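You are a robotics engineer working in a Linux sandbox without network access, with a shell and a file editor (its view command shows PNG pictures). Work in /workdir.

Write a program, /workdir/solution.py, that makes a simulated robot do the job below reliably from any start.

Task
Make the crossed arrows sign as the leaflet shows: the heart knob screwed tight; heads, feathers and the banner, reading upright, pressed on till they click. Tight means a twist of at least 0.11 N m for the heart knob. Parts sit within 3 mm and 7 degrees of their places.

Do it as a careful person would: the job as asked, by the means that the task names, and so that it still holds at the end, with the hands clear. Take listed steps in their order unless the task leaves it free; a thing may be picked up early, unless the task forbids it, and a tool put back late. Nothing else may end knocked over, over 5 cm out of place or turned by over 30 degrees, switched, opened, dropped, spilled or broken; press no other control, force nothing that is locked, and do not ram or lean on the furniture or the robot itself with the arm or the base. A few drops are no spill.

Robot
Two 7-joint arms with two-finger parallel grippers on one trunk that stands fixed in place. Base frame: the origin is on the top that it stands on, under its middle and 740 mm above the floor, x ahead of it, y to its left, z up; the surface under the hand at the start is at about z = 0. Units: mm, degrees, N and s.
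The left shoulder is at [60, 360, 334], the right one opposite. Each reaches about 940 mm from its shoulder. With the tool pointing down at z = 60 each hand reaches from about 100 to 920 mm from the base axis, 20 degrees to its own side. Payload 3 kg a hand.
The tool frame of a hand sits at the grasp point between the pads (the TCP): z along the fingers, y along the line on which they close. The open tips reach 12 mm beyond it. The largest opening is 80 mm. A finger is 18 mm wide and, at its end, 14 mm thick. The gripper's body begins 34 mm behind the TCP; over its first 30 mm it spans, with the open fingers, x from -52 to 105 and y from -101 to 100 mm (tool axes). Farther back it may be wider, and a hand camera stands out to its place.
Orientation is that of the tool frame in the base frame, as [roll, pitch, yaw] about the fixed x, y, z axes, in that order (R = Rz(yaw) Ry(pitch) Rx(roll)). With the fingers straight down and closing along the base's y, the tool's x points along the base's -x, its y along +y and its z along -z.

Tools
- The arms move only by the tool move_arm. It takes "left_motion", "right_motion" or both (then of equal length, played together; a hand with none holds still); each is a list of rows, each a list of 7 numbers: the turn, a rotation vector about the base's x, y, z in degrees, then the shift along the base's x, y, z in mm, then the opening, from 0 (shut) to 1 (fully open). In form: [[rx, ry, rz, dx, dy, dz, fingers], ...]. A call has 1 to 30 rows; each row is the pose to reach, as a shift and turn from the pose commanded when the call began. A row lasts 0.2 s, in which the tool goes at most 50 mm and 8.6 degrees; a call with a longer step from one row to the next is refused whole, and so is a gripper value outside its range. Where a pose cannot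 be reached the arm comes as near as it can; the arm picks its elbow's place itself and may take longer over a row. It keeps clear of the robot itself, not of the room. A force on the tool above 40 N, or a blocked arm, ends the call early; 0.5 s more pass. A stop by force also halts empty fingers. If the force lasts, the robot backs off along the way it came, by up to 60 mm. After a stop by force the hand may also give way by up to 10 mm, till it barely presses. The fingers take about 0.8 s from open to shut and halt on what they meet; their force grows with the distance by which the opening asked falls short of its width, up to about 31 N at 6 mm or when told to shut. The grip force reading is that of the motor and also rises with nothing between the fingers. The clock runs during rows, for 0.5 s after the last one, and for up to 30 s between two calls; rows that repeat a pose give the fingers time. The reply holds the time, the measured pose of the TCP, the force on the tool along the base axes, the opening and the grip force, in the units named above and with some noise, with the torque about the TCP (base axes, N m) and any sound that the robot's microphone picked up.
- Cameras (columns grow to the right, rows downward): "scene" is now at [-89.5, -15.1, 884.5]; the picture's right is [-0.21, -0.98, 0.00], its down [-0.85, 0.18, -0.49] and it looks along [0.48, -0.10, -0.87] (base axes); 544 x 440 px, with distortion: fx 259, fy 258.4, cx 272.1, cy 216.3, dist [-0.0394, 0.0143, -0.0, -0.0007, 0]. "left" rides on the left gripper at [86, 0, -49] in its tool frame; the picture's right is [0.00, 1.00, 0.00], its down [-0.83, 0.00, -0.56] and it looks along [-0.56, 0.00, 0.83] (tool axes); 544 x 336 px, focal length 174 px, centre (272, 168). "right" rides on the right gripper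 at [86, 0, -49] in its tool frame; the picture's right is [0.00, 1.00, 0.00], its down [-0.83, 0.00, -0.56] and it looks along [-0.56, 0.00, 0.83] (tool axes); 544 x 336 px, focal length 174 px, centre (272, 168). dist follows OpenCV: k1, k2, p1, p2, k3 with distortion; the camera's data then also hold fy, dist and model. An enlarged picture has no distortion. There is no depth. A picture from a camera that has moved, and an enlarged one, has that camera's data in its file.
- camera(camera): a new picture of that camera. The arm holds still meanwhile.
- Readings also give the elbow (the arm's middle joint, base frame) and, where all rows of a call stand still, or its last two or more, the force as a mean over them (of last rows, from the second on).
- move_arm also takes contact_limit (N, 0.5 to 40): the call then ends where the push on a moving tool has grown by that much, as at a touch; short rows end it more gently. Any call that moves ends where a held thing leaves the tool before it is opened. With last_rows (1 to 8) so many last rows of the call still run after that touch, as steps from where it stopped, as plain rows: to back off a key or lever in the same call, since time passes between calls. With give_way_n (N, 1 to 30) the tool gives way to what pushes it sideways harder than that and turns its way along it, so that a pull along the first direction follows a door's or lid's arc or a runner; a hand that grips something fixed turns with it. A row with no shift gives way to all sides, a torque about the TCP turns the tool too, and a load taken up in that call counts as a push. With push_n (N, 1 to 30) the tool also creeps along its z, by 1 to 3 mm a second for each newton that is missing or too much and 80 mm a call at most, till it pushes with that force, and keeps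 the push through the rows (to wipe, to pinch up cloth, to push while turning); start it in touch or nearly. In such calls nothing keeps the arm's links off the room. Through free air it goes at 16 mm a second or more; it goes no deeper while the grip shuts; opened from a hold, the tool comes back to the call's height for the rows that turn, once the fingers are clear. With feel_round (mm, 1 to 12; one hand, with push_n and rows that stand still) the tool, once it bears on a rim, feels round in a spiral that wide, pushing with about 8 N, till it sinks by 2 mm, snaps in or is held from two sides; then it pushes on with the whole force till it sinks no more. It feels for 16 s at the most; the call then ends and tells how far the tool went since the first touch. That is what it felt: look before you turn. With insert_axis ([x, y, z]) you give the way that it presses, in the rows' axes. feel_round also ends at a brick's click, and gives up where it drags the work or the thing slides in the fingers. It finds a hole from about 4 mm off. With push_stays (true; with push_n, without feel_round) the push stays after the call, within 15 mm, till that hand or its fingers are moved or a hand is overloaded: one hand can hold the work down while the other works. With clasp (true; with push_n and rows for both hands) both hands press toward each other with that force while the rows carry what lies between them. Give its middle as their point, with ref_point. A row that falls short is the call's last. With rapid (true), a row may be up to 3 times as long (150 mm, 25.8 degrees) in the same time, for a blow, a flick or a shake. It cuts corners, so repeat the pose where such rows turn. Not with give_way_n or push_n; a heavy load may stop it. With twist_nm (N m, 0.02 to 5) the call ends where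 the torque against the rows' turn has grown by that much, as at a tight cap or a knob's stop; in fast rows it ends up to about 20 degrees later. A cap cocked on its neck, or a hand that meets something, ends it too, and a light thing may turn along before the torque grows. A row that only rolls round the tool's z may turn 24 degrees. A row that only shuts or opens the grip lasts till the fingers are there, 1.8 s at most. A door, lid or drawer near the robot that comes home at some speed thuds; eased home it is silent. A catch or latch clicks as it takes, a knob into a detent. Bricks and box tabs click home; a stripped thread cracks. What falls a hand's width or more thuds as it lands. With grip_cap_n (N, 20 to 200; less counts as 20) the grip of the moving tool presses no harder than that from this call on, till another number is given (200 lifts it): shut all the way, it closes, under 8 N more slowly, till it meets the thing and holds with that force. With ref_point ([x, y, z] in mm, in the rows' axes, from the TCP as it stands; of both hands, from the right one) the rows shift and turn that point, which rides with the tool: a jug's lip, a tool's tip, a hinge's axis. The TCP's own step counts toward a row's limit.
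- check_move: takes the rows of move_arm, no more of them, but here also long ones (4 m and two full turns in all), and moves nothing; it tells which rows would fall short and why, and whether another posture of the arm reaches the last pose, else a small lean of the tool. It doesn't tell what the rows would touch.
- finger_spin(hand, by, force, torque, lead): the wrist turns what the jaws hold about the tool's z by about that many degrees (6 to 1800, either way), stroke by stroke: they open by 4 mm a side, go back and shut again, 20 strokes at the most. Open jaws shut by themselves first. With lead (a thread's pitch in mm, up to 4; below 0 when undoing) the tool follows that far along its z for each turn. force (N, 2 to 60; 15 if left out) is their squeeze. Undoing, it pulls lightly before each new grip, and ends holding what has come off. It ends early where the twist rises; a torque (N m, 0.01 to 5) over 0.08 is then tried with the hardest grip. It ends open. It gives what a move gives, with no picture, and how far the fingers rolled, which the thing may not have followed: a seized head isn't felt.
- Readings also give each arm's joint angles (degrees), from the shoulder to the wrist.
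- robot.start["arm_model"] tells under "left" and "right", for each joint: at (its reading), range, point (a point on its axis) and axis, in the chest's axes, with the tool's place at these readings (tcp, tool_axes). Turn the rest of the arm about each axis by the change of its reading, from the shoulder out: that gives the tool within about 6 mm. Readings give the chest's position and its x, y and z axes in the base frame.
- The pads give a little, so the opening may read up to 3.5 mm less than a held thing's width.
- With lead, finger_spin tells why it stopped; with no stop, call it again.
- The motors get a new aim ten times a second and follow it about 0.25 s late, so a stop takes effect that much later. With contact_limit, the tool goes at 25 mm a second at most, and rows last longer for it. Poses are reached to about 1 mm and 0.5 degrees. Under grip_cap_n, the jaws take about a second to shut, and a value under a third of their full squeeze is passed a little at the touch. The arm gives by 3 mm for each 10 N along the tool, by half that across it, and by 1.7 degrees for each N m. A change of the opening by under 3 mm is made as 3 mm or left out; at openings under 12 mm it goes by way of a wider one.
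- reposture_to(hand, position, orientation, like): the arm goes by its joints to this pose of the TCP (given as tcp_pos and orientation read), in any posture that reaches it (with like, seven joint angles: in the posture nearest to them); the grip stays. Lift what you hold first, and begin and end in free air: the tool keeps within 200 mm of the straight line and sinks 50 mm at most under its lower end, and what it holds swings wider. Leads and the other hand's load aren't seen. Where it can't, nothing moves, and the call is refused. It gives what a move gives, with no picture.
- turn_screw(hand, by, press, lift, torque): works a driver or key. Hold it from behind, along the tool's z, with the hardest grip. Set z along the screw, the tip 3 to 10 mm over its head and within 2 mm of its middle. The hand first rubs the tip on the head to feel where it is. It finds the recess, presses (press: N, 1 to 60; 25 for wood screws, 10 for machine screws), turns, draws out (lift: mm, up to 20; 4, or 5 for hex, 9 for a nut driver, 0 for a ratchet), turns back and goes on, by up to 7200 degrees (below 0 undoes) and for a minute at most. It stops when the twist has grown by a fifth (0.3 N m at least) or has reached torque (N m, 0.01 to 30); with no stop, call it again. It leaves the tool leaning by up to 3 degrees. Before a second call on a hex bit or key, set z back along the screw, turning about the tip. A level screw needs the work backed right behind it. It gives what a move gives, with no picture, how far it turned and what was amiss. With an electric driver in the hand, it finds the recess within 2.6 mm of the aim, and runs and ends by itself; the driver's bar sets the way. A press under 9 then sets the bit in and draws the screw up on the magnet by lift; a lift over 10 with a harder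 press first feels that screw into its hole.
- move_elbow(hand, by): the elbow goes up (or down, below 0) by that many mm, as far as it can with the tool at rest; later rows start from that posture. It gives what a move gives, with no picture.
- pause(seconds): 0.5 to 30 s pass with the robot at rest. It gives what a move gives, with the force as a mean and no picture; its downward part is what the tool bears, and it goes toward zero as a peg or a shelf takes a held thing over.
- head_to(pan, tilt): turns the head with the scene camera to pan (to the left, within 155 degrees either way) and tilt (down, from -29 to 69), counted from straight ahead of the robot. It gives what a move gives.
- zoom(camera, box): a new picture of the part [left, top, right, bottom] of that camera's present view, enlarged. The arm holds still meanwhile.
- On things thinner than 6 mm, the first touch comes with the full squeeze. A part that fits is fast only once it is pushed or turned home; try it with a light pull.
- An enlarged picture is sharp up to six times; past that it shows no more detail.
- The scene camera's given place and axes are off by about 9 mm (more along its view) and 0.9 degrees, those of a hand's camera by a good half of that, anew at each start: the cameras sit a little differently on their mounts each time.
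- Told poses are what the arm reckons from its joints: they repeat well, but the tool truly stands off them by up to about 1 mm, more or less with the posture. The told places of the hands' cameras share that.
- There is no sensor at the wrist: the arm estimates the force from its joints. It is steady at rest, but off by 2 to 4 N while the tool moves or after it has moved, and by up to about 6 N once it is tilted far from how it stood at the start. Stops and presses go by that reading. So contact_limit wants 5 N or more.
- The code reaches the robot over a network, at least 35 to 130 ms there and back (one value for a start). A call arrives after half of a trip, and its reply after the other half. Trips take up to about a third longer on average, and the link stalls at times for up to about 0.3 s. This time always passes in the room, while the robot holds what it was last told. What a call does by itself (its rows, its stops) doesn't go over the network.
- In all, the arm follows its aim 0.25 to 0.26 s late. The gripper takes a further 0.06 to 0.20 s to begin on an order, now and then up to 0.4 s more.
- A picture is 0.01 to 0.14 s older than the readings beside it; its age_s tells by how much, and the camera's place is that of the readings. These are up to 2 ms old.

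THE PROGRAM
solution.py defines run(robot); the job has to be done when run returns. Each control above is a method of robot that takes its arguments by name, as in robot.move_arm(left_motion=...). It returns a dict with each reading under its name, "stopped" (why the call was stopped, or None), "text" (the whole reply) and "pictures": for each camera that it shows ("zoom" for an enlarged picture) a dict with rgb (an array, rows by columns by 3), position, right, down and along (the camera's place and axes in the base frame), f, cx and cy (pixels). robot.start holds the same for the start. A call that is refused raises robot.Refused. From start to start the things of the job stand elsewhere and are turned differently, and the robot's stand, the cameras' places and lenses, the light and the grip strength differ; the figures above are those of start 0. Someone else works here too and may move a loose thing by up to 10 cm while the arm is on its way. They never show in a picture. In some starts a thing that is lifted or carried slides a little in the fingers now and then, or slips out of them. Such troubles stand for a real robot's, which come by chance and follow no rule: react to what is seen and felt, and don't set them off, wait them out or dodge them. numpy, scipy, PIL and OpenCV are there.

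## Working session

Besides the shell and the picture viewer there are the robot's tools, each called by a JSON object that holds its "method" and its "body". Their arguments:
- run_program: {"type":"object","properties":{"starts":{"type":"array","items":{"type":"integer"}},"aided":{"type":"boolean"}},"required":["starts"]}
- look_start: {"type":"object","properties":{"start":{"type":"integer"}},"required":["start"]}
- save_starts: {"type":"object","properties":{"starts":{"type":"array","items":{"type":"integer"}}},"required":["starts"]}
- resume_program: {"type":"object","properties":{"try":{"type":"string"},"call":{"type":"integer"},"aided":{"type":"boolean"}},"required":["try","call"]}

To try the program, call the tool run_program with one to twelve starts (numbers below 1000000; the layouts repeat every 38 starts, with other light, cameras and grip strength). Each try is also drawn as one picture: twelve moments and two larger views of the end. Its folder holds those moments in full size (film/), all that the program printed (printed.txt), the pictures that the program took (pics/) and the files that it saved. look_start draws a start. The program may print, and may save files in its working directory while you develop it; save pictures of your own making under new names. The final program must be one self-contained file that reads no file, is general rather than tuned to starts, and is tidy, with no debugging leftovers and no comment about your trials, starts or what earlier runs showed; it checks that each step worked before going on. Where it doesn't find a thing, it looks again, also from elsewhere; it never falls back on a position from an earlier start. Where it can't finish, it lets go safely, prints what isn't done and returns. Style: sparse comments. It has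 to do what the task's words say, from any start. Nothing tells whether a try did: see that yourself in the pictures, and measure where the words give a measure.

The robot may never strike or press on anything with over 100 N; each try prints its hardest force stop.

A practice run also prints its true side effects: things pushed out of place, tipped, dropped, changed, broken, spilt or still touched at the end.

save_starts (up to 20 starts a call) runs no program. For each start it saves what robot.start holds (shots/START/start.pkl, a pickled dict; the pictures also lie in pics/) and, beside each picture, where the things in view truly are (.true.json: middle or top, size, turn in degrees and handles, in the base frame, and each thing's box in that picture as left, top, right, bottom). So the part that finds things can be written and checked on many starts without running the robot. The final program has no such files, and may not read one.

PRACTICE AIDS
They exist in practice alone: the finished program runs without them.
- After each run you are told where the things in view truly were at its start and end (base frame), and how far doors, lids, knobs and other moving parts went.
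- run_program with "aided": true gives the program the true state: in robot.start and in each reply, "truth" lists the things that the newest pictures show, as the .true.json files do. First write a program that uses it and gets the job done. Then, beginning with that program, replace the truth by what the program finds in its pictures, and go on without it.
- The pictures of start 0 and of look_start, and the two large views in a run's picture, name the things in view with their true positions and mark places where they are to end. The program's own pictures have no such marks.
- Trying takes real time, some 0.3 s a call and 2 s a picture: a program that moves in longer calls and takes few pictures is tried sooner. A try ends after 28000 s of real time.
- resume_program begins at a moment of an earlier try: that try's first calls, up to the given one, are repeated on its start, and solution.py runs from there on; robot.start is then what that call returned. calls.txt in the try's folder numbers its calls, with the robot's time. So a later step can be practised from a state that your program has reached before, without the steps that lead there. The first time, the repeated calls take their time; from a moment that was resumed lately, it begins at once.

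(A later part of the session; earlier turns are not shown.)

```bash
cd /workdir; cat dev/src/d_find.py dev/src/g_look.py
```

```text
# ---------------------------------------------------------------- finding things

TABLE, WHITE, BLACK, BROWN, RED, PINK = range(6)


def tones(rgb):
    """Per pixel: redness, blueness and brightness, all as logarithms."""
    logs = np.log(cv2.GaussianBlur(rgb, (0, 0), 0.8).clip(0, 255) + 8)
    return np.dstack([logs[..., 0] - logs[..., 1], logs[..., 2] - logs[..., 1], logs.mean(2)])


def table_tone(view):
    """The greenest of the common colours in a whole picture."""
    lit = tones(view.rgb)[::2, ::2].reshape(-1, 3)
    lit = lit[lit[:, 2] > 3.9]
    counts, reds, blues = np.histogram2d(lit[:, 0], lit[:, 1], np.arange(-0.6, 0.6, 0.01))
    counts = ndimage.gaussian_filter(counts, 2)
    peaks = np.argwhere((counts == ndimage.maximum_filter(counts, 7)) & (counts >= 0.08 * counts.max()))
    i, j = peaks[peaks.sum(1).argmin()]
    return np.median(lit[norm(lit[:, :2] - (reds[i], blues[j]), axis=1) < 0.04], 0)


def materials(view):
    """Per pixel, how far it looks like each material, from 0 to 1. Colours count against the table's."""
    red, blue, bright = np.moveaxis(tones(view.rgb) - view.table, -1, 0)

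    def over(value, limit, soft):
        return np.clip((value - limit) / soft / 2 + 0.5, 0, 1)

    return np.dstack([over(-np.hypot(red, blue), -0.06, 0.02) * over(bright, -1.1, 0.2),
                      over(red + blue, 0.085, 0.03) * over(-red, -0.2, 0.04) * over(blue, 0.01, 0.02) * over(bright, -0.25, 0.15),
                      over(-red, -0.42, 0.08) * over(-bright, 0.7, 0.15) * over(red + blue, 0.07, 0.05),
                      over(red, 0.38, 0.08) * over(-red, -1.05, 0.1) * over(-blue, -0.02, 0.06),
                      over(red, 0.9, 0.12) * over(blue, 0.05, 0.08),
                      over(red, 0.3, 0.06) * over(-red, -0.95, 0.1) * over(blue, 0.1, 0.05)]).astype(np.float32)


def sample(views, points, steep=0.35):
    """The materials at these points, from the last view that shows each; and which of them are shown."""
    found, seen = np.zeros((*points.shape[:-1], 6), np.float32), np.zeros(points.shape[:-1], bool)
    for view in views:
        if view.materials is None:
            view.materials = materials(view)
        pixels = view.project(points)
        shown = view.shows(pixels) & (unit(view.eye - points)[..., 2] > steep) & (view.depth(points) > 20)
        shown[shown] = ~view.behind_fingers(points[shown])
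        columns, rows = np.round(pixels[shown]).astype(int).T
        found[shown] = view.materials[rows, columns]
        seen |= shown
    return found, seen


def lattice(low, high, cell, z=0.0):
    x, y = np.meshgrid(*[np.arange(a, b + cell / 2, cell) for a, b in zip(low, high)], indexing='ij')
    return np.dstack([x, y, np.full(x.shape, z)])


def mean_under(image, weights):
    return cv2.filter2D(image, -1, np.float32(weights), borderType=cv2.BORDER_CONSTANT)


def sightings(shape, colour, views, low, high, z=0.0, count=4):
    """The likeliest poses of a shape by its patch of colour, with how well each matches."""
    cell = 5.0 if shape is SIGN else 2.5
    thick = max(z1 for _, _, z1 in shape.slabs)
    points = lattice(low, high, cell, z + (thick - 5 if shape is KNOB else thick / 2))
    found, seen = sample(views, points)
    patch, ground = found[..., colour], found[..., TABLE] + (z > 0) * found[..., PINK]
    gap = 3 + 0.3 * min(thick, 14)
    half = cell * np.ceil((shape.radius + gap + 8) / cell)
    around = lattice((-half, -half), (half, half), cell)
    turns = [0] if shape is SIGN else np.arange(0, 180, 3) if shape in SHAFTS else np.arange(0, 360, 10)
    scores = []
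    for yaw in turns:
        inside = shape.height_at(apply(frame(yaw=-yaw), around)) > 0
        away = ndimage.distance_transform_edt(~inside) * cell
        ring = (away > gap) & (away < gap + 7)
        own = mean_under(patch, inside / inside.sum() - 1.5 * ring / ring.sum())
        own /= mean_under(np.float32(seen), inside / inside.sum()).clip(0.5 if shape is SIGN else 0.75)
        scores.append(own * (2 * mean_under(ground, ring / ring.sum())).clip(0, 1))
    best, turn = np.max(scores, 0), np.argmax(scores, 0)
    peaks = np.argwhere((best == ndimage.maximum_filter(best, int(50 / cell))) & (best > 0.3))
    peaks = sorted(map(tuple, peaks), key=lambda peak: -best[peak])[:count]
    return [(frame(*points[peak][:2], z, turns[turn[peak]]), best[peak]) for peak in peaks]


def sign_turn(T, views, mounted, yaws=(0, 360)):
    """Turns a centred sign pose so that its pegs and what is mounted on it lie where they are seen."""
    turns = np.array([T @ frame(yaw=yaw) for yaw in np.arange(*yaws, 1.5)])

    def materials_at(points):
        return sample(views, np.einsum('nij,kj->nki', turns[:, :3, :3], points) + T[:3, 3])

    pegs = [(x + dx, y + dy, 22.5) for x, y, *_ in SIGN.pegs[:-1] for dx, dy in arc(0, 0, 1.5, n=5)]
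    found, seen = materials_at(np.array(pegs))
    evidence = 6 * np.where(seen, 1 - found[..., PINK], 0.4).mean(1)
    for shape, colour, seat in mounted:
        found, seen = materials_at(apply(seat, shape.surface(4)))
        evidence += 3 * np.where(seen, found[..., colour], 0.4).mean(1)
    return turns[ndimage.uniform_filter1d(evidence, 3, mode='wrap').argmax()]


def shaft_ends(T, views, colour):
    """Slides and turns a shaft's pose along its line so that its red stripes and its ends lie where they are seen."""
    points = lattice((-180, -4), (180, 4), 1, 14)
    found, seen = sample(views, apply(T, points))
    red = np.where(seen, found[..., RED] + found[..., PINK], 0.15).mean(1)
    body = np.where(seen, found[..., colour], 0.5).mean(1)

    def evidence(shift, way):
        x = way * (points[:, 0, 0] - shift)
        return 2 * red[np.abs(x + 38.6) < 6].mean() + body[np.abs(np.abs(x) - 92) < 7].mean() - body[np.abs(np.abs(x) - 110) < 7].mean()

    shift, way = max(itertools.product(range(-60, 61), (1, -1)), key=lambda option: evidence(*option))
    return T @ frame(shift, yaw=90 - 90 * way)


def lettering(T, view):
    """Above 0 where the banner reads upright in this pose, below where upside down, and about 0 with no words."""
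    pixels = view.project(apply(T, lattice((-23, -7), (23, 7), 0.5, 10))).astype(np.float32)
    ink = cv2.remap(view.rgb.mean(2), pixels, None, cv2.INTER_LINEAR)
    x, y = np.moveaxis(lattice((-23, -7), (23, 7), 0.5)[..., :2], -1, 0)
    dark = (np.abs(x + 7.3) < 1.1) & (np.abs(y) < 3) | (np.abs(y - 3.8) < 0.9) & (np.abs(x + 8) < 11)
    return (ink[::-1, ::-1][dark].mean() - ink[dark].mean()) / (ink.mean() + 5)


# ---------------------------------------------------------------- the kit, and where it is

TILTS = 0, 15, 30, 45, -10, -20, -27


def tip_depth(tilt):
    """How far the fingertips reach below the TCP."""
    return 12 * np.cos(np.radians(tilt)) + 9 * np.sin(np.radians(abs(tilt)))


def grips_on(shape, mounting, spare):
    """Grips from (x, y, turn, height of what the fingertips stay above). Spare and tilted ones only lay a part elsewhere."""
    grips, pad = [], lattice((-9, -50), (9, 50), 0.2)
    for (x, y, yaw, floor), half_turn, tilt in itertools.product([*mounting, *spare], (0, 180), TILTS):
        level = frame(x, y, 0, yaw + half_turn)
        across = pad[shape.height_at(apply(level, pad)) > floor + 1][:, 1]
        height = floor + 2 + tip_depth(0 if shape is KNOB else tilt)
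        pose = level @ tool(0, (across.min() + across.max()) / 2, height, 0, tilt)
        grips.append(Grip(pose, np.ptp(across) + 0.6, tilt, (x, y, yaw, floor) in mounting and not tilt))
    return grips


class Thing:
    """A part of the kit. It belongs at seat, in its host's frame; at spot, fingertips can press it home.

    forms holds the grips for each shape in which it may lie. A fallen shaft is righted by a pinch on two of its pegs.
    """

    def __init__(self, name, shape, colour, host=None, seat=None, spot=0, grips=(), spare=()):
        self.name, self.shape, self.colour, self.host, self.seat, self.spot = name, shape, colour, host, seat, spot
        self.pose, self.placed, self.done = None, False, False
        self.doubts, self.decoys, self.relays, self.seen_closely = Counter(), [], 0, False
        self.upright, self.forms = shape, {shape: grips_on(shape, grips, spare)}
        for side, fallen in FALLEN.get(shape, {}).items():
            pinches = [Grip(tool(x, 17.2 * side, 13.8, -90 * side), width, 0, True) for x, width in ((-77, 35), (84.5, 18))]
            self.forms[fallen] = pinches + grips_on(fallen, (), [(x, 0, 0, 0) for x in (-22, 22, -45, 60)])

    @property
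    def grips(self):
        return self.forms[self.shape]

    @property
    def fallen(self):
        return self.shape is not self.upright

    def goal(self):
        return self.host.pose @ self.seat

    def in_place(self, pose):
        """Whether it would stand on its pegs or its stud in this pose, home or not."""
        off = inv(self.goal()) @ pose
        if self.shape is KNOB:
            return norm(off[:2, 3]) < 6 and -10 < off[2, 3] < 2 and lean(off) < 10
        return norm(off[:2, 3]) < 2.8 and -4 < off[2, 3] < 6 and lean(off) < 6 and abs(heading(off)) < 4 and not self.fallen


def kit():
    """The sign, and its parts in the leaflet's order."""
    sign = Thing('sign', SIGN, PINK)
    arrows = [('white', WHITE, SHAFTS[0], 45), ('brown', BROWN, SHAFTS[1], 135)]
    shafts = [Thing(f'{name} shaft', shape, colour, sign, frame(z=18, yaw=yaw), -25, [(x, 0, 0, 0) for x in (-20, 20, -55, 55)],
                    [(-77, 0, 0, 0), (85, 0, 0, 0), (-77, 0, 90, 13.5), (84.5, 0, 90, 13.5)])
              for name, colour, shape, yaw in arrows]
    knob = Thing('heart knob', KNOB, RED, sign, frame(z=38, yaw=29), 0, [(0, 0, 45, 12), (0, 0, 135, 12)],
                 [(0, 0, 0, 12), (0, 3, 90, 12), (0, 13, 90, 12), (-6, -6, 45, 12), (6, -6, 135, 12), (3, 3, 45, 12), (-3, 3, 135, 12)])
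    heads = [Thing(f'{name} head', HEAD, colour, shaft, frame(95.5, 0, 14), -11, [(-20, 0, 0, 0)],
                   [(0, y, 90, 0) for y in (0, -6, 6)] + [(x, 0, yaw, 0) for x in (-13, -22) for yaw in (27, -27)] + [(-30, 0, 0, 0), (-12, 0, 0, 0)])
             for (name, colour, _, _), shaft in zip(arrows, shafts)]
    feathers = [Thing(f'{name} feather', FEATHER, colour, shaft, frame(-85, 0, 14), 8, [(8, 0, 0, 0)],
                      [(0, 0, 90, 0), (-10, 0, 0, 0), (-26, 0, 0, 0), (22, 0, 0, 0)])
                for (name, colour, _, _), shaft in zip(arrows, shafts)]
    banner = Thing('banner', BANNER, BLACK, sign, frame(0, -92, 18), 0, [(0, 0, 0, 0)], [(-26, 0, 0, 0), (26, 0, 0, 0)])
    return sign, [*shafts, knob, *heads, *feathers, banner]


class Bench:
    """Keeps track of the room and the kit by the cameras."""
    LOW, HIGH = np.array([0, -950]), np.array([700, 500])

    def __init__(self, robot):
        self.robot, self.room = robot, Room()
        self.sign, self.parts = kit()
        self.arms = [Arm(robot, 'right', self.room, tool(270, -835, 330, 114)), Arm(robot, 'left', self.room, tool(380, 450, 400))]
        self.arms[0].other, self.arms[1].other = self.arms[::-1]

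    def assembly(self):
        return [self.sign] + [part for part in self.parts if part.placed]

    def cover(self, thing):
        return [(other.shape, other.pose) for other in self.assembly() if other is not thing and other.pose is not None]

    def put(self, thing, pose):
        """Notes a thing's pose; what is mounted on it goes along."""
        for part in self.parts:
            if part.placed and part.host is thing:
                self.put(part, pose @ inv(thing.pose) @ part.pose)
        thing.pose = pose

    def match(self, thing, shape, guess, views, loose):
        """The best fit near a rough guess, over the turns that its outline leaves open."""
        spread = (10, 10, 4 * loose, loose, loose, 10)
        if thing is self.sign:
            mounted = [(part.shape, part.colour, inv(thing.pose) @ part.pose) for part in self.assembly()[1:]]
            T, score = sign_turn(fit(SIGN, guess, views, (10, 10, 4 * loose, loose / 4, loose / 4, 0), reach=8)[0], views, mounted), -1
            for x, y in ((0, 0), (0, 0), (2.5, 0), (-2.5, 0), (0, 2.5), (0, -2.5)):
                if score < 0.85:
                    guess = frame(*T[:3, 3], heading(T)) @ frame(x, y)
                    found = fit(SIGN, guess, views, (*spread[:5], 2), [(shape, guess @ seat) for shape, _, seat in mounted], 4)
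                    T, score = max((T, score), found, key=second)
            return T, score
        turns = range(0, 360, 30) if shape is KNOB else (0,)
        T, score = max((fit(thing.upright, guess @ frame(yaw=turn), views, spread, self.cover(thing), 7) for turn in turns), key=second)
        if shape is BANNER:
            view = max(views, key=lambda view: view.shows(view.project(apply(T, BANNER.corners))).sum())
            T = T @ frame(yaw=180 * (lettering(T, view) < 0))
        if thing.upright in SHAFTS:
            T, score = fit(shape, shaft_ends(T, views, thing.colour), views, spread, self.cover(thing), 4)
        return T, score

    def recognise(self, thing, views, low=LOW, high=HIGH, arm=None):
        """Looks for a thing in these pictures, and closer with the arm's camera. True if it is found."""
        best, found = {SIGN: 1.15, KNOB: 1.62}.get(thing.shape, 1.33), None
        loose = 0.0 if arm and arm.calibrated else 1.0
        taken = [other.pose[:2, 3] for other in self.assembly() if other is not thing and other.shape is thing.shape]
        levels = (0, -14, 14) if loose and thing is self.sign else (0,)
        guesses = [guess for z in levels for guess in sightings(thing.upright, thing.colour, views, low, high, z)]
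        for guess, patch in sorted(guesses, key=second, reverse=True):
            if patch + 1 < best or any(norm(guess[:2, 3] - at) < 25 for at in taken + thing.decoys * (arm is None)):
                continue
            close = [arm.picture(apply(guess, thing.shape.corners * (1.25, 1.25, 1)))] if arm else views
            fits = [(*self.match(thing, shape, guess, close, loose), shape) for shape in thing.forms]
            T, score, shape = max(fits, key=lambda option: option[1] + 0.18 * (option[2] is thing.upright))
            if arm: print('   saw', thing.name, xyz(T), round(patch, 2), round(score, 2), list(thing.forms).index(shape) or '')  # DEBUG
            if patch + score > best and score > 0.55:
                best, found, thing.shape = patch + score, T, shape
                if best > 1.6:
                    break
        if found is not None:
            if thing.pose is None or apart(thing.pose, found)[0] > 35:
                thing.doubts.clear()
            self.put(thing, flat(found))
            thing.seen_closely = not loose
            self.room.vacate(apply(thing.pose, thing.shape.surface(2)) - (25 * loose, 0, 0))
        return found is not None

    def observe(self, arm, thing, radius=130):
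        """Finds a thing anew near its last place, from where the arm is."""
        around = thing.pose[:2, 3]
        reach = radius + thing.shape.radius
        view = arm.picture()
        return self.recognise(thing, [view], around - reach, around + reach, arm) or self.aslant(arm, thing, view)

    def aslant(self, arm, thing, view):
        """Looks for a part that is not flat on the table: in its seat, on the sign or across something. True if found."""
        if thing is self.sign or not arm.calibrated:
            return False
        shape, guesses, places = thing.upright, [thing.pose] * bool(thing.pose[2, 3]), [(thing.pose, 5)]
        if self.refine(self.sign, [view], reach=6.0):
            guesses.append(thing.goal())
            places = [(self.sign.pose, 18), (self.sign.pose, 30), *places]
        for T, z in places:
            guesses += [guess for guess, _ in sightings(shape, thing.colour, [view], T[:2, 3] - 170, T[:2, 3] + 170, z, 2)]
        turns = range(0, 360, 60) if shape is KNOB else (0, 180) if shape in SHAFTS else (0,)
        slants = [(0, 0), *arc(0, 0, min(14, 700 / shape.radius), n=4)]
        found, best = None, 0.8 if shape is KNOB else 0.7
        for guess in guesses:
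            close = [arm.picture(apply(guess, shape.corners * (1.3, 1.3, 1)))]
            for form, yaw, slant in itertools.product(thing.forms, turns, slants):
                T = guess @ frame(0, 0, 0, yaw, *slant)
                for reach in (9, 4):
                    T, score = fit(form, T, close, (8, 8, 6, 10, 10, 20), self.cover(thing), reach)
                colours, seen = sample(close, apply(T, form.surface(3)))
                if score > best and -3 < T[2, 3] < 65 and colours[seen, thing.colour].sum() > 0.6 * seen.sum():
                    found, best, thing.shape = T, score, form
            print('   aslant', thing.name, found is not None and xyz(inv(self.sign.pose) @ found), round(best, 2))  # DEBUG
            if best > 0.92:
                break
        if found is not None:
            thing.pose = flat(found) if found[2, 3] < 3 and lean(found) < 4 else found
            thing.seen_closely, thing.placed = True, thing.in_place(found)
        return found is not None

    def refine(self, thing, views, spread=(3, 3, 0.3, 0.1, 0.1, 2), reach=4.0, load=()):
        """Fits a thing where it is thought to be. True if it is there."""
        T, score = fit(thing.shape, thing.pose, views, spread, [*self.cover(thing), *load], reach)
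        print('      fit', thing.name, xyz(inv(thing.pose) @ T), round(score, 2))  # DEBUG
        there = score > (0.48 if thing is self.sign else 0.55)
        if there:
            self.put(thing, T if thing.pose[2, 3] else flat(T))
        return there

    def survey(self, things):
        """Looks over the whole table with the scene camera and the parked right hand. Returns what is not found."""
        for arm in sorted(self.arms, key=lambda arm: np.allclose(arm.joints, arm.parked, atol=1)):
            arm.park()
        self.robot.head_to(pan=-15, tilt=62)
        whole = View(self.robot.camera(camera='scene')['pictures']['scene'])
        views = [View(enlarged(self.robot, 'scene', whole, np.c_[box(x, x + 395, y, y + 340), np.zeros(4)]), whole.table)
                 for x in (0, 395) for y in (-930, -590, -250, 90)]
        if not self.room.table.any():
            self.room.survey([whole, *views])
        missing = [thing for thing in things if not self.recognise(thing, views)]
        if missing:
            view = self.arms[0].picture()
            missing = [thing for thing in missing if not self.recognise(thing, [view], arm=self.arms[0])]
        return missing

    def use(self, arm):
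        arm.other.park()
        return arm

    def vantages(self, point, height, arms=None):
        """Poses from which a hand camera sees this point well, the easiest first."""
        options = []
        for arm, yaw, back in itertools.product(arms or self.arms, range(0, 360, 30), (0.3, 0.7)):
            T = frame(*point, yaw=yaw) @ tool(50 - back * height, 0, height)
            options.append((arm.ease(T) + 2 * back + arm.handicap + max(apart(arm.pose, T)) / 400, arm, T))
        return [option[1:] for option in sorted(options, key=first) if option[0] < np.inf]

    def tour(self, thing, count=3):
        """Takes a hand camera to a few sides of a thing's last place, and yields the arm at each."""
        used = []
        for arm, T in self.vantages(thing.pose[:2, 3], 190):
            if len(used) < count and all(apart(T, other)[1] > 80 for other in used):
                used.append(T)
                try:
                    if not arm.calibrated and thing is not self.sign:
                        self.calibrate(arm)
                    self.use(arm).travel(T)
                except Trouble:
                    continue
                yield arm

    def search(self, thing):
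        """Looks near the last place, then over the whole table, then from above patch by patch."""
        if thing.pose is not None:
            if any(self.observe(arm, thing, 200) for arm in self.tour(thing)):
                return
            thing.decoys.append(thing.pose[:2, 3])
        if not self.survey([thing]):
            return
        for x, y in itertools.product((200, 480), (-260, -520, -780, 0, 260)):
            over_table = self.room.bare(lattice((x - 150, y - 150), (x + 150, y + 150), 10)).mean() > 0.1
            for arm, T in self.vantages((x, y), 290)[:int(over_table)]:
                self.use(arm).travel(T)
                if self.recognise(thing, [arm.picture()], arm=arm):
                    return
        raise Trouble(f'the {thing.name} is nowhere to be seen')

    def calibrate(self, arm):
        """Finds how the hand camera really sits, from three sides of the sign."""
        seen, arm.handicap = [], arm.handicap + 3
        options = [frame(yaw=yaw) @ tool(-back, side, z) for yaw in range(0, 360, 30) for back, side, z in ((35, 40, 170), (70, -40, 210), (150, 0, 210))]
        for _ in range(9):
            poses = [frame(*self.sign.pose[:2, 3]) @ T for T in options]
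            costs = [arm.ease(T) + norm(option[:2, 3]) / 100 + sum(4 * max(0, 1 - apart(T, view.hand[0])[1] / 110) for view, _ in seen)
                     for T, option in zip(poses, options)]
            if min(costs) == np.inf:
                break
            options.pop(int(np.argmin(costs)))
            self.use(arm).travel(poses[np.argmin(costs)])
            if not self.observe(arm, self.sign):
                seen = []
                self.search(self.sign)
                continue
            view = arm.picture(apply(self.sign.pose, SIGN.corners))
            T, score = self.match(self.sign, SIGN, self.sign.pose, [view], 1.0)
            T, score = fit(SIGN, T, [view], (5, 5, 5, 1, 1, 1), self.cover(self.sign), 1.5)
            seen = seen[-2:] + [(view, T)] * int(score > 0.7)
            if len(seen) == 3 and self.solve_mount(arm, seen):
                return
        raise Trouble(f'the {arm.side} camera could not be calibrated')

    def solve_mount(self, arm, seen):
        rim, guess = np.c_[arc(0, 0, 110, n=8), np.full(8, 18)], self.sign.pose

        def misses(p):
            sign = apply(guess @ frame(p[6], p[7], 0, p[8]), rim)
            off = [apply(view.told @ twist(p[:6]) @ inv(view.pose) @ T, rim) - sign for view, T in seen]
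            return np.r_[np.ravel(off), p[:6] / (6, 6, 6, 0.7, 0.7, 0.7)]

        p = optimize.least_squares(misses, np.zeros(9)).x
        error = np.abs(misses(p)[:-6]).max()
        print('   mount', arm.side, p[:6].round(2), round(error, 2))  # DEBUG
        if error < 0.8:
            arm.mount, arm.calibrated, arm.handicap = twist(p[:6]), True, 0.0
            self.put(self.sign, guess @ frame(p[6], p[7], 0, p[8]))
            self.sign.seen_closely = True
            arm.picture()
        return arm.calibrated
```

```bash
cd /workdir; sed -n 1,400p dev/src/h_job.py
```

```text
# ---------------------------------------------------------------- the job

CARRY, HOVER, LOOK, ON_STUD, HOME = 66.0, 47.0, 90.0, 34.5, 32.0
TIGHT = 0.31  # N m: well over the 0.11 asked, as the reading is noisy
UNDERSIDE = [(x, y, -35) for x in (-20, 20) for y in range(-100, 101, 25)] + [(x, y, -49) for x in (-52, 80, 95, 111) for y in (-14, 14)]


def fingertips(grip, near, far):
    """Points under the fingers, between these distances from the part's sides, in the part's frame."""
    side = lattice((-9, grip.width / 2 + near), (9, grip.width / 2 + far), 3).reshape(-1, 3)
    return apply(flat(grip.pose), np.vstack([side, -side]))


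def covers(shape, margin, points):
    within = (points[..., :2] > shape.low - margin) & (points[..., :2] < shape.high + margin)
    return within.all(-1) & (norm(points[..., :2], axis=-1) < shape.radius + margin)


def footprint(shape, margin):
    points = lattice(shape.low - margin + 1, shape.high + margin, 6)
    return points[covers(shape, margin, points)]


class Job(Bench):
    def __init__(self, robot):
        super().__init__(robot)
        self.knob = next(part for part in self.parts if part.shape is KNOB)
        self.held, self.facing, self.twists = None, None, [0.0]

    # Planning.

    def seating(self, part, grip_pose, goal):
        """The hand's poses from above a part's seat down to it; for the knob, on into its first quarter turn."""
        T = goal @ grip_pose
        turns = (-30, -60, -90) if part.shape is KNOB else ()
        return [raised(T, CARRY - goal[2, 3]), T, *[about(T, goal[:3, 3], angle) for angle in turns]]

    def rolling(self, pose, grip):
        """The hand's poses as it rolls a fallen shaft over its far edge by the pegs, till it is past its balance."""
        side = np.sign(grip.pose[1, 3])
        return [pose @ frame(0, -7 * side, angle / 40, roll=side * angle) @ frame(0, 7 * side) @ grip.pose for angle in range(0, 57, 8)]

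    def seat_costs(self, part, goal):
        return {(arm, i): 0.0 if part.fallen else arm.ease(*self.seating(part, grip.pose, goal)) + self.sign.doubts[part, arm, i]
                for arm in self.arms for i, grip in enumerate(part.grips) if grip.mounts}

    def cramped(self, T):
        """Whether a tilted hand hangs low over something."""
        low = apply(T, UNDERSIDE)
        over_sign = norm(low[:, :2] - self.sign.pose[:2, 3], axis=1) < 135
        return ((low[:, 2] < 28) & ~self.room.bare(low) | (low[:, 2] < 45) & over_sign).any()

    def fitted(self, part, pose, grip):
        """The grip, set higher where the part lies on other things so that the fingertips clear them; None if they can't."""
        if not pose[2, 3]:
            return grip
        tips = apply(levelled(pose), fingertips(grip, 2, 20))
        floor = [apply(pose, (*grip.pose[:2, 3], 0))[2]]
        for other in (self.sign, *self.parts):
            if other is not part and other.pose is not None:
                tops = other.shape.height_at(apply(inv(other.pose), tips))
                floor.extend(tops[tops > 0] + other.pose[2, 3])
        lift = max(0, max(floor) + 2 + tip_depth(0) - grip.pose[2, 3] - floor[0])
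        if grip.tilt or lift > (5 if part.shape.height < 12 else 9):
            return None
        return grip._replace(pose=raised(grip.pose, lift + floor[0] - pose[2, 3]), mounts=False)

    def grasps(self, part, pose, extra, count=6):
        """The few easiest ways to take a part from this pose; extra gives what each costs afterwards."""
        candidates, options = [], []
        for (arm, i), cost in extra.items():
            grip = self.fitted(part, pose, part.grips[i])
            if grip is None or cost == np.inf:
                continue
            T = levelled(pose) @ grip.pose
            way = self.rolling(pose, grip) if part.fallen and grip.mounts else [T]
            if any(map(self.cramped, way)):
                continue
            if pose is part.pose:
                cost += part.doubts[arm, i] + part.doubts[arm] + min(1.0, max(apart(arm.pose, arm.above(T, LOOK))) / 100)
                cost += 0 if pose[2, 3] else 6 * (1 - self.room.bare(apply(pose, fingertips(grip, 8, 20))).mean())
            cost += arm.handicap + abs(grip.tilt) / 15 + norm(grip.pose[:2, 3]) / 40 + 0.5 * (not grip.mounts)
            candidates.append((cost, arm, i, way))
        for cost, arm, i, way in sorted(candidates, key=first):
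            if len(options) == count and cost > options[-1][0]:
                break
            cost += arm.ease(*way[::-1], *arm.ascent(way[0], LOOK))
            options = sorted(options + [(cost, arm, i)] * bool(cost < np.inf), key=first)[:count]
        return options

    def any_grasps(self, part, pose, count):
        lifting = [i for i, grip in enumerate(part.grips) if not (part.fallen and grip.mounts)]
        return self.grasps(part, pose, dict.fromkeys(itertools.product(self.arms, lifting), 0.0), count)

    def haul(self, part, pose, arm, i, spot=None):
        """The posture from which to take a part, and whether it can then be kept level as far as the spot or its seat."""
        grip = self.fitted(part, pose, part.grips[i])
        T = levelled(pose) @ grip.pose
        if part.fallen and spot is None:
            way = self.rolling(pose, grip)
            run = arm.thread([*arm.ascent(T, LOOK)[::-1], *way, *arm.ascent(way[-1], LOOK)], None, 30)[1]
            return run and run[0], bool(run)
        lift = [arm.above(T, LOOK), arm.above(T, 45), T, *arm.ascent(T, CARRY - pose[2, 3])]
        last = self.seating(part, grip.pose, part.goal()) if spot is None else [raised(spot @ grip.pose, CARRY), spot @ grip.pose]
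        arm.chain.load(part.shape, inv(grip.pose))
        level = arm.course(lift, last)[1]
        run = level or arm.thread(lift)[1]
        arm.chain.load()
        return run and run[0], bool(level)

    def spots(self, part, arm, grip, start, seats=None):
        """Bare places near start to lay a part down; with seats, only those from which it can be mounted with ease."""
        points, misses = np.vstack([footprint(part.shape, 22), fingertips(grip, 15, 27)]), 0
        places = lattice((120, -760), (480, 340), 40).reshape(-1, 3)
        poses = [(norm(place[:2] - start[:2, 3]) + abs(turn), frame(*place, heading(start) + turn))
                 for place in places if self.room.bare(place) for turn in (0, 45, -45, 90, -90)]
        for _, pose in sorted(poses, key=first):
            T = pose @ grip.pose
            if not self.room.bare(apply(pose, points)).all() or self.cramped(T) or arm.ease(raised(T, CARRY), T) > 4:
                continue
            onward = [way for cost, *way in self.grasps(part, pose, seats) if cost < min(seats.values()) + 4.5] if seats else []
            if not seats or onward and (misses > 25 or any(self.haul(part, pose, *way)[1] for way in onward[:2])):
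                yield pose
            else:
                misses += 1 if onward else 0

    def plan(self, part, seats):
        """Which arm and grip take the part, in which posture, and where it is laid down first if it can't go straight on."""
        ways = [(np.inf, None)]

        def consider(cost, arm, i, spot):
            like, level = self.haul(part, part.pose, arm, i, spot)
            if like is not None:
                ways.append((cost + 12 * (not level), (arm, i, like, spot)))
                ways.sort(key=first)

        for cost, arm, i in [] if part.pose[2, 3] else self.grasps(part, part.pose, seats):
            if cost < ways[0][0]:
                consider(cost, arm, i, None)
        detour = min(seats.values()) + 6 + 4 * part.relays
        for cost, arm, i in self.any_grasps(part, part.pose, 4) if detour < ways[0][0] else []:
            if cost + detour < ways[0][0]:
                for spot in itertools.islice(self.spots(part, arm, part.grips[i], part.pose, seats), 5):
                    consider(cost + detour, arm, i, spot)
                    if ways[0][0] <= cost + detour:
                        break
        return ways[0][1]

    def easing(self, part):
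        """By how much to turn the sign so that a part's seat is easy to reach; mostly not at all."""
        waiting = [other for other in self.parts if not other.placed and other is not part]

        def cost(other, angle):
            return min(self.seat_costs(other, about(other.goal(), self.sign.pose[:2, 3], angle)).values())

        def total(angle):
            bother = (0.7 + abs(angle) / 300 + self.sign.doubts[part]) * bool(angle)
            return cost(part, angle) + bother + 0.25 * sum(min(cost(other, angle), 2) for other in waiting)

        return 0 if cost(part, 0) < 1.4 else min(sorted(range(-180, 180, 30), key=abs), key=total)

    def nudges(self, part):
        """Pushes with the shut fingertips that bring a part to where it can be gripped; the best first."""
        tips = np.array(list(itertools.product((-9, 9), (-14, 0, 14), (12, 6, 0, -6))))
        options, best = [], np.inf
        for length, bearing in itertools.product((30, 60, 100), range(0, 360, 30)):
            along = frame(*part.pose[:2, 3], 0, bearing)
            shifts = [along @ frame(length * share) @ inv(along) for share in (0.33, 0.67, 1)]
            swept = np.vstack([apply(shift @ part.pose, footprint(part.shape, 6)) for shift in shifts])
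            if best < length / 30 + 4 or self.crowded(part, swept).mean() > 0.02:
                continue
            body, ways = apply(inv(along) @ part.pose, part.shape.surface(2)), []
            for arm, yaw, tilt in itertools.product(self.arms, range(0, 360, 45), (0, -27, 20, 48)):
                hand = tool(0, 0, 2.5 + tip_depth(tilt), yaw, tilt)
                low = apply(hand, tips)
                low = low[low[:, 2] < part.shape.height + 3]
                start = along @ frame(body[np.abs(body[:, 1]) < np.abs(low[:, 1]).max() + 3, 0].min() - low[:, 0].max() - 4)
                way = [start @ hand, *[shift @ start @ hand for shift in shifts]]
                if not self.crowded(part, apply(start, low)).any() and not any(map(self.cramped, way)):
                    cost = arm.ease(*arm.ascent(way[0], LOOK)[::-1], *way) + arm.handicap + abs(tilt) / 15
                    ways.append((cost + part.doubts[arm, bearing] + length / 30, arm, bearing, way))
            cost, *way = min(ways, key=first, default=(np.inf,))
            for after, _, _ in self.any_grasps(part, shifts[-1] @ part.pose, 1) if cost < best else []:
                print('   option', length, bearing, way[0].side, round(cost, 1), round(after, 1))  # DEBUG
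                options.append((cost + after, *way))
                best = min(best, cost + after)
        return sorted(options, key=first)

    def crowded(self, part, points):
        """Which of the points have something other than this part on them."""
        return ~self.room.bare(points) & ~covers(part.shape, 12, apply(inv(part.pose), points))

    # Handling.

    def approach(self, arm, T, *onward):
        """Takes the hand to where it looks down on the pose T, in a posture that suits T and the poses after it."""
        run = arm.thread([*arm.ascent(T, LOOK)[::-1], T, *onward], None, 30)[1]
        self.use(arm).travel(arm.above(T, LOOK), run and run[0])

    def nudge(self, part):
        """Slides a part over the table to where the hand can take it."""
        part.doubts['nudges'] += 1
        for _, arm, bearing, way in self.nudges(part)[:1]:
            if not arm.calibrated:
                return self.calibrate(arm)
            part.doubts[arm, bearing] += 3
            before = part.pose
            self.approach(arm, *way)
            if not self.observe(arm, part):
                return self.search(part)
            if max(apart(before, part.pose)) > 3:
                return None
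            arm.grip(0)
            arm.go(*arm.ascent(way[0], LOOK)[1::-1])
            if arm.lower(way[0], 1.5) < 2:
                part.seen_closely = False
                arm.glide(*way[1:], speed=4, contact_limit=8)
                part.pose = frame(*(arm.pose - way[0])[:2, 3]) @ part.pose
                print('   slid', part.name, xyz(part.pose), arm.force)  # DEBUG
                arm.go(between(arm.aim, way[0], 4 / max(4, apart(arm.aim, way[0])[0])), speed=4)
            arm.rise(LOOK + 14)
            return self.observe(arm, part)
        for arm in self.tour(part):
            self.observe(arm, part)
        raise Trouble(f'the {part.name} is out of reach')

    def take(self, arm, part, i):
        grip = self.fitted(part, part.pose, part.grips[i])
        part.doubts[arm, i] += 3
        part.doubts[arm] += 1
        if grip is None:
            raise Trouble(f'the fingers have no room beside the {part.name}')
        arm.grip(grip.width + 10)
        arm.go(*arm.ascent(levelled(part.pose) @ grip.pose, LOOK)[1::-1])
        view = arm.picture(apply(part.pose, part.shape.corners * 1.2))
        if not self.refine(part, [view]) or part.shape is BANNER and lettering(part.pose, view) < 0:
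            part.seen_closely = False
            raise Trouble(f'the {part.name} no longer lies as it did')
        T = levelled(part.pose) @ grip.pose
        arm.go(raised(T, 24))
        if arm.lower(T, 1.5) > 2:
            raise Trouble(f'something is in the way beside the {part.name}')
        self.clasp(arm, part, grip)
        print('   grip', part.name, arm.side, i, arm.width, xyz(inv(T) @ arm.pose), arm.force, arm.joints.round())  # DEBUG

    def lift(self):
        arm, part, grip = self.held
        if not part.pose[2, 3]:
            self.room.note(apply(part.pose, lattice(part.shape.low, part.shape.high, 2)), True)
        arm.chain.load(part.shape, self.in_hand)
        arm.go(*arm.ascent(levelled(part.pose) @ grip.pose, CARRY - part.pose[2, 3]), speed=12)
        part.doubts.clear()

    def roll_upright(self):
        arm, part, grip = self.held
        arm.glide(*self.rolling(part.pose, grip)[1:], speed=3, contact_limit=15)
        print('   rolled', xyz(arm.pose), arm.force, arm.width)  # DEBUG
        self.let_go()
        part.shape = part.upright

    def clasp(self, arm, part, grip):
        arm.grip(0)
        self.held, self.in_hand = (arm, part, grip), inv(grip.pose)
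        self.check_grip()

    def check_grip(self):
        arm, part, grip = self.held
        if abs(arm.width + 1 - grip.width) > (3.5 if grip.mounts else 8):
            raise Trouble(f'the {part.name} is not held as it should be')

    def weigh_up(self, views):
        """Measures how the held part lies in the hand."""
        arm, part, grip = self.held
        self.check_grip()
        roll = 0.7 if part is self.knob else 0.1
        for spread, reach in (((2, 1, 1, roll, 2, 1), 3.0), ((8, 2, 4, 4 * roll, 10, 3), 8.0)):
            T, score = fit(part.shape, arm.pose @ self.in_hand, views, spread, self.cover(part), reach)
            print('      held', xyz(grip.pose @ inv(arm.pose) @ T), round(score, 2))  # DEBUG
            mm, degrees = apart(T @ grip.pose, arm.pose)
            if score > 0.55 and mm < 12 and degrees < 12:
                self.in_hand = inv(arm.pose) @ T
                return
        raise Trouble(f'the {part.name} has slid too far in the fingers')

    def let_go(self, clearance=10):
        """Opens the hand where it is and lifts it clear."""
        arm, part, grip = self.held
        part.pose, part.seen_closely, self.held = arm.pose @ self.in_hand, False, None
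        if not part.placed:
            part.pose = flat(part.pose)
        arm.chain.load()
        self.attempt(arm.unload)
        arm.grip(max(arm.width, grip.width) + clearance)
        arm.go(raised(arm.aim, 22), speed=6)
        arm.rise(arm.pose[2, 3] + LOOK - 22)

    def vacant(self, spot):
        """Checks by eye that a spot under the held part is still bare."""
        arm, part, _ = self.held
        before = self.room.table.copy()
        view, points = arm.picture(), apply(spot, footprint(part.shape, 5))
        seen = points[~view.hidden(points, [(part.shape, raised(arm.pose @ self.in_hand, dz)) for dz in (-4, 0, 4)])]
        taken = seen[~self.room.bare(seen)]
        self.room.table |= before
        if len(taken) > 0.15 * len(points):
            self.room.note(taken, False)
        return len(taken) <= 0.15 * len(points)

    def lay(self, spots):
        """Lays the held part on the first of these spots that it can get to, carried level if that can be done."""
        arm, part, _ = self.held
        for carry, options in zip((arm.carry, arm.hoist), itertools.tee(spots)):
            for spot in options:
                T = spot @ inv(self.in_hand)
                free = self.room.bare(apply(spot, footprint(part.shape, 5))).mean() > 0.85
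                if free and carry(raised(T, CARRY), T) and self.vacant(spot):
                    arm.go(raised(T, 30))
                    arm.lower(raised(T, -0.3))
                    return self.let_go()
        raise Trouble(f'there is no room to lay down the {part.name}')

    # Mounting.

    def line_up(self):
        """Brings the held part exactly over its seat, going by pictures that show both."""
        arm, part, _ = self.held
        for _ in range(4):
            way = self.seating(part, inv(self.in_hand), part.goal())
            if not (arm.carry(*way) or arm.hoist(*way)):
                raise Trouble(f'the {arm.side} arm cannot bring the {part.name} to its seat')
            self.check_grip()
            if self.refine(self.sign, [arm.picture()], reach=6.0, load=[(part.shape, arm.pose @ self.in_hand)]):
                break
            arm.rise(210)
            if not self.observe(arm, self.sign):
                self.sign.seen_closely = False
                raise Trouble('the sign is no longer there')
        views, seen = [arm.lens], False
        for attempt in range(5):
            near = part.shape.corners[np.abs(part.shape.corners[:, 0]) < 50]
            wanted = np.vstack([apply(part.goal(), np.c_[box(-50, 50, -25, 25), np.zeros(4)]), apply(arm.pose @ self.in_hand, near)])
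            views = [arm.picture()] * bool(attempt) + views[:not attempt]
            views.append(arm.picture(wanted))
            self.weigh_up(views)
            load = [(part.shape, arm.pose @ self.in_hand)]
            seen |= self.refine(self.sign, views, (2, 2, 0.5, 0.1, 0.1, 1), 3.0, load)
            seen |= part.host.placed and self.refine(part.host, views, (0.7, 0.7, 0.3, 0.1, 0.1, 0.7), 1.5, load)
            if not seen:
                raise Trouble(f'the seat of the {part.name} is not to be seen')
            goal = flat(part.goal(), HOVER)
            T = goal @ inv(self.in_hand)
            print('    off', xyz(inv(goal) @ arm.pose @ self.in_hand))  # DEBUG
            if max(apart(arm.pose, T)) < 1.8:
                return at_height(goal, self.height(part)) @ inv(self.in_hand)
            arm.go(T, speed=8)
        raise Trouble(f'the {part.name} could not be lined up')

    def height(self, part):
        return part.seat[2, 3] + (self.height(part.host) if part.host.host else 0)

    def insert(self, arm, part, T, radius):
        """Lowers the held part into its seat, and tries round about where it lands on something. True once it is on."""
        limit, height = 6 if part.shape in (HEAD, FEATHER, BANNER) else 2.5, HOVER - self.height(part)
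        ring = arc(0, 0, radius * (0.6 if part.shape in SHAFTS else 1), n=int(4.5 * radius))
        for x, y in [(0, 0), *ring]:
            arm.go(frame(x, y, height) @ T, speed=4)
            short = arm.lower(frame(x, y, -0.5) @ T)
            print('    short', round(short, 2), arm.force, xyz(inv(T) @ arm.pose), arm.joints[3])  # DEBUG
            if short < limit:
                return True
            arm.unload()
            height = min(short + 5, HOVER - self.height(part))
            arm.go(at_height(arm.aim, T[2, 3] + height), speed=4)
        return False

    def attach(self):
        arm, part, _ = self.held
        clicks = arm.clicks
        for radius in (1.2, 2.1, 1.2):
            T = self.line_up()
            if self.insert(arm, part, T, radius):
                break
            arm.go(raised(T, CARRY - self.height(part)), speed=8)
        else:
            raise Trouble(f'the {part.name} does not go on')
        part.pose, part.placed = arm.pose @ self.in_hand, True
        if part.shape is KNOB:
            return self.screw(part)
        if arm.clicks == clicks:
            arm.push(8 if part.shape in SHAFTS else 30)
        print('    push', arm.force, xyz(inv(T) @ arm.pose))  # DEBUG
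        part.done = arm.clicks > clicks and part.shape not in SHAFTS
        self.let_go()
        part.pose = part.goal()
        self.confirm(arm, part)

    def confirm(self, arm, part):
        """Checks by eye that the part sits in its place. A shaft is done once it lies flat there."""
```

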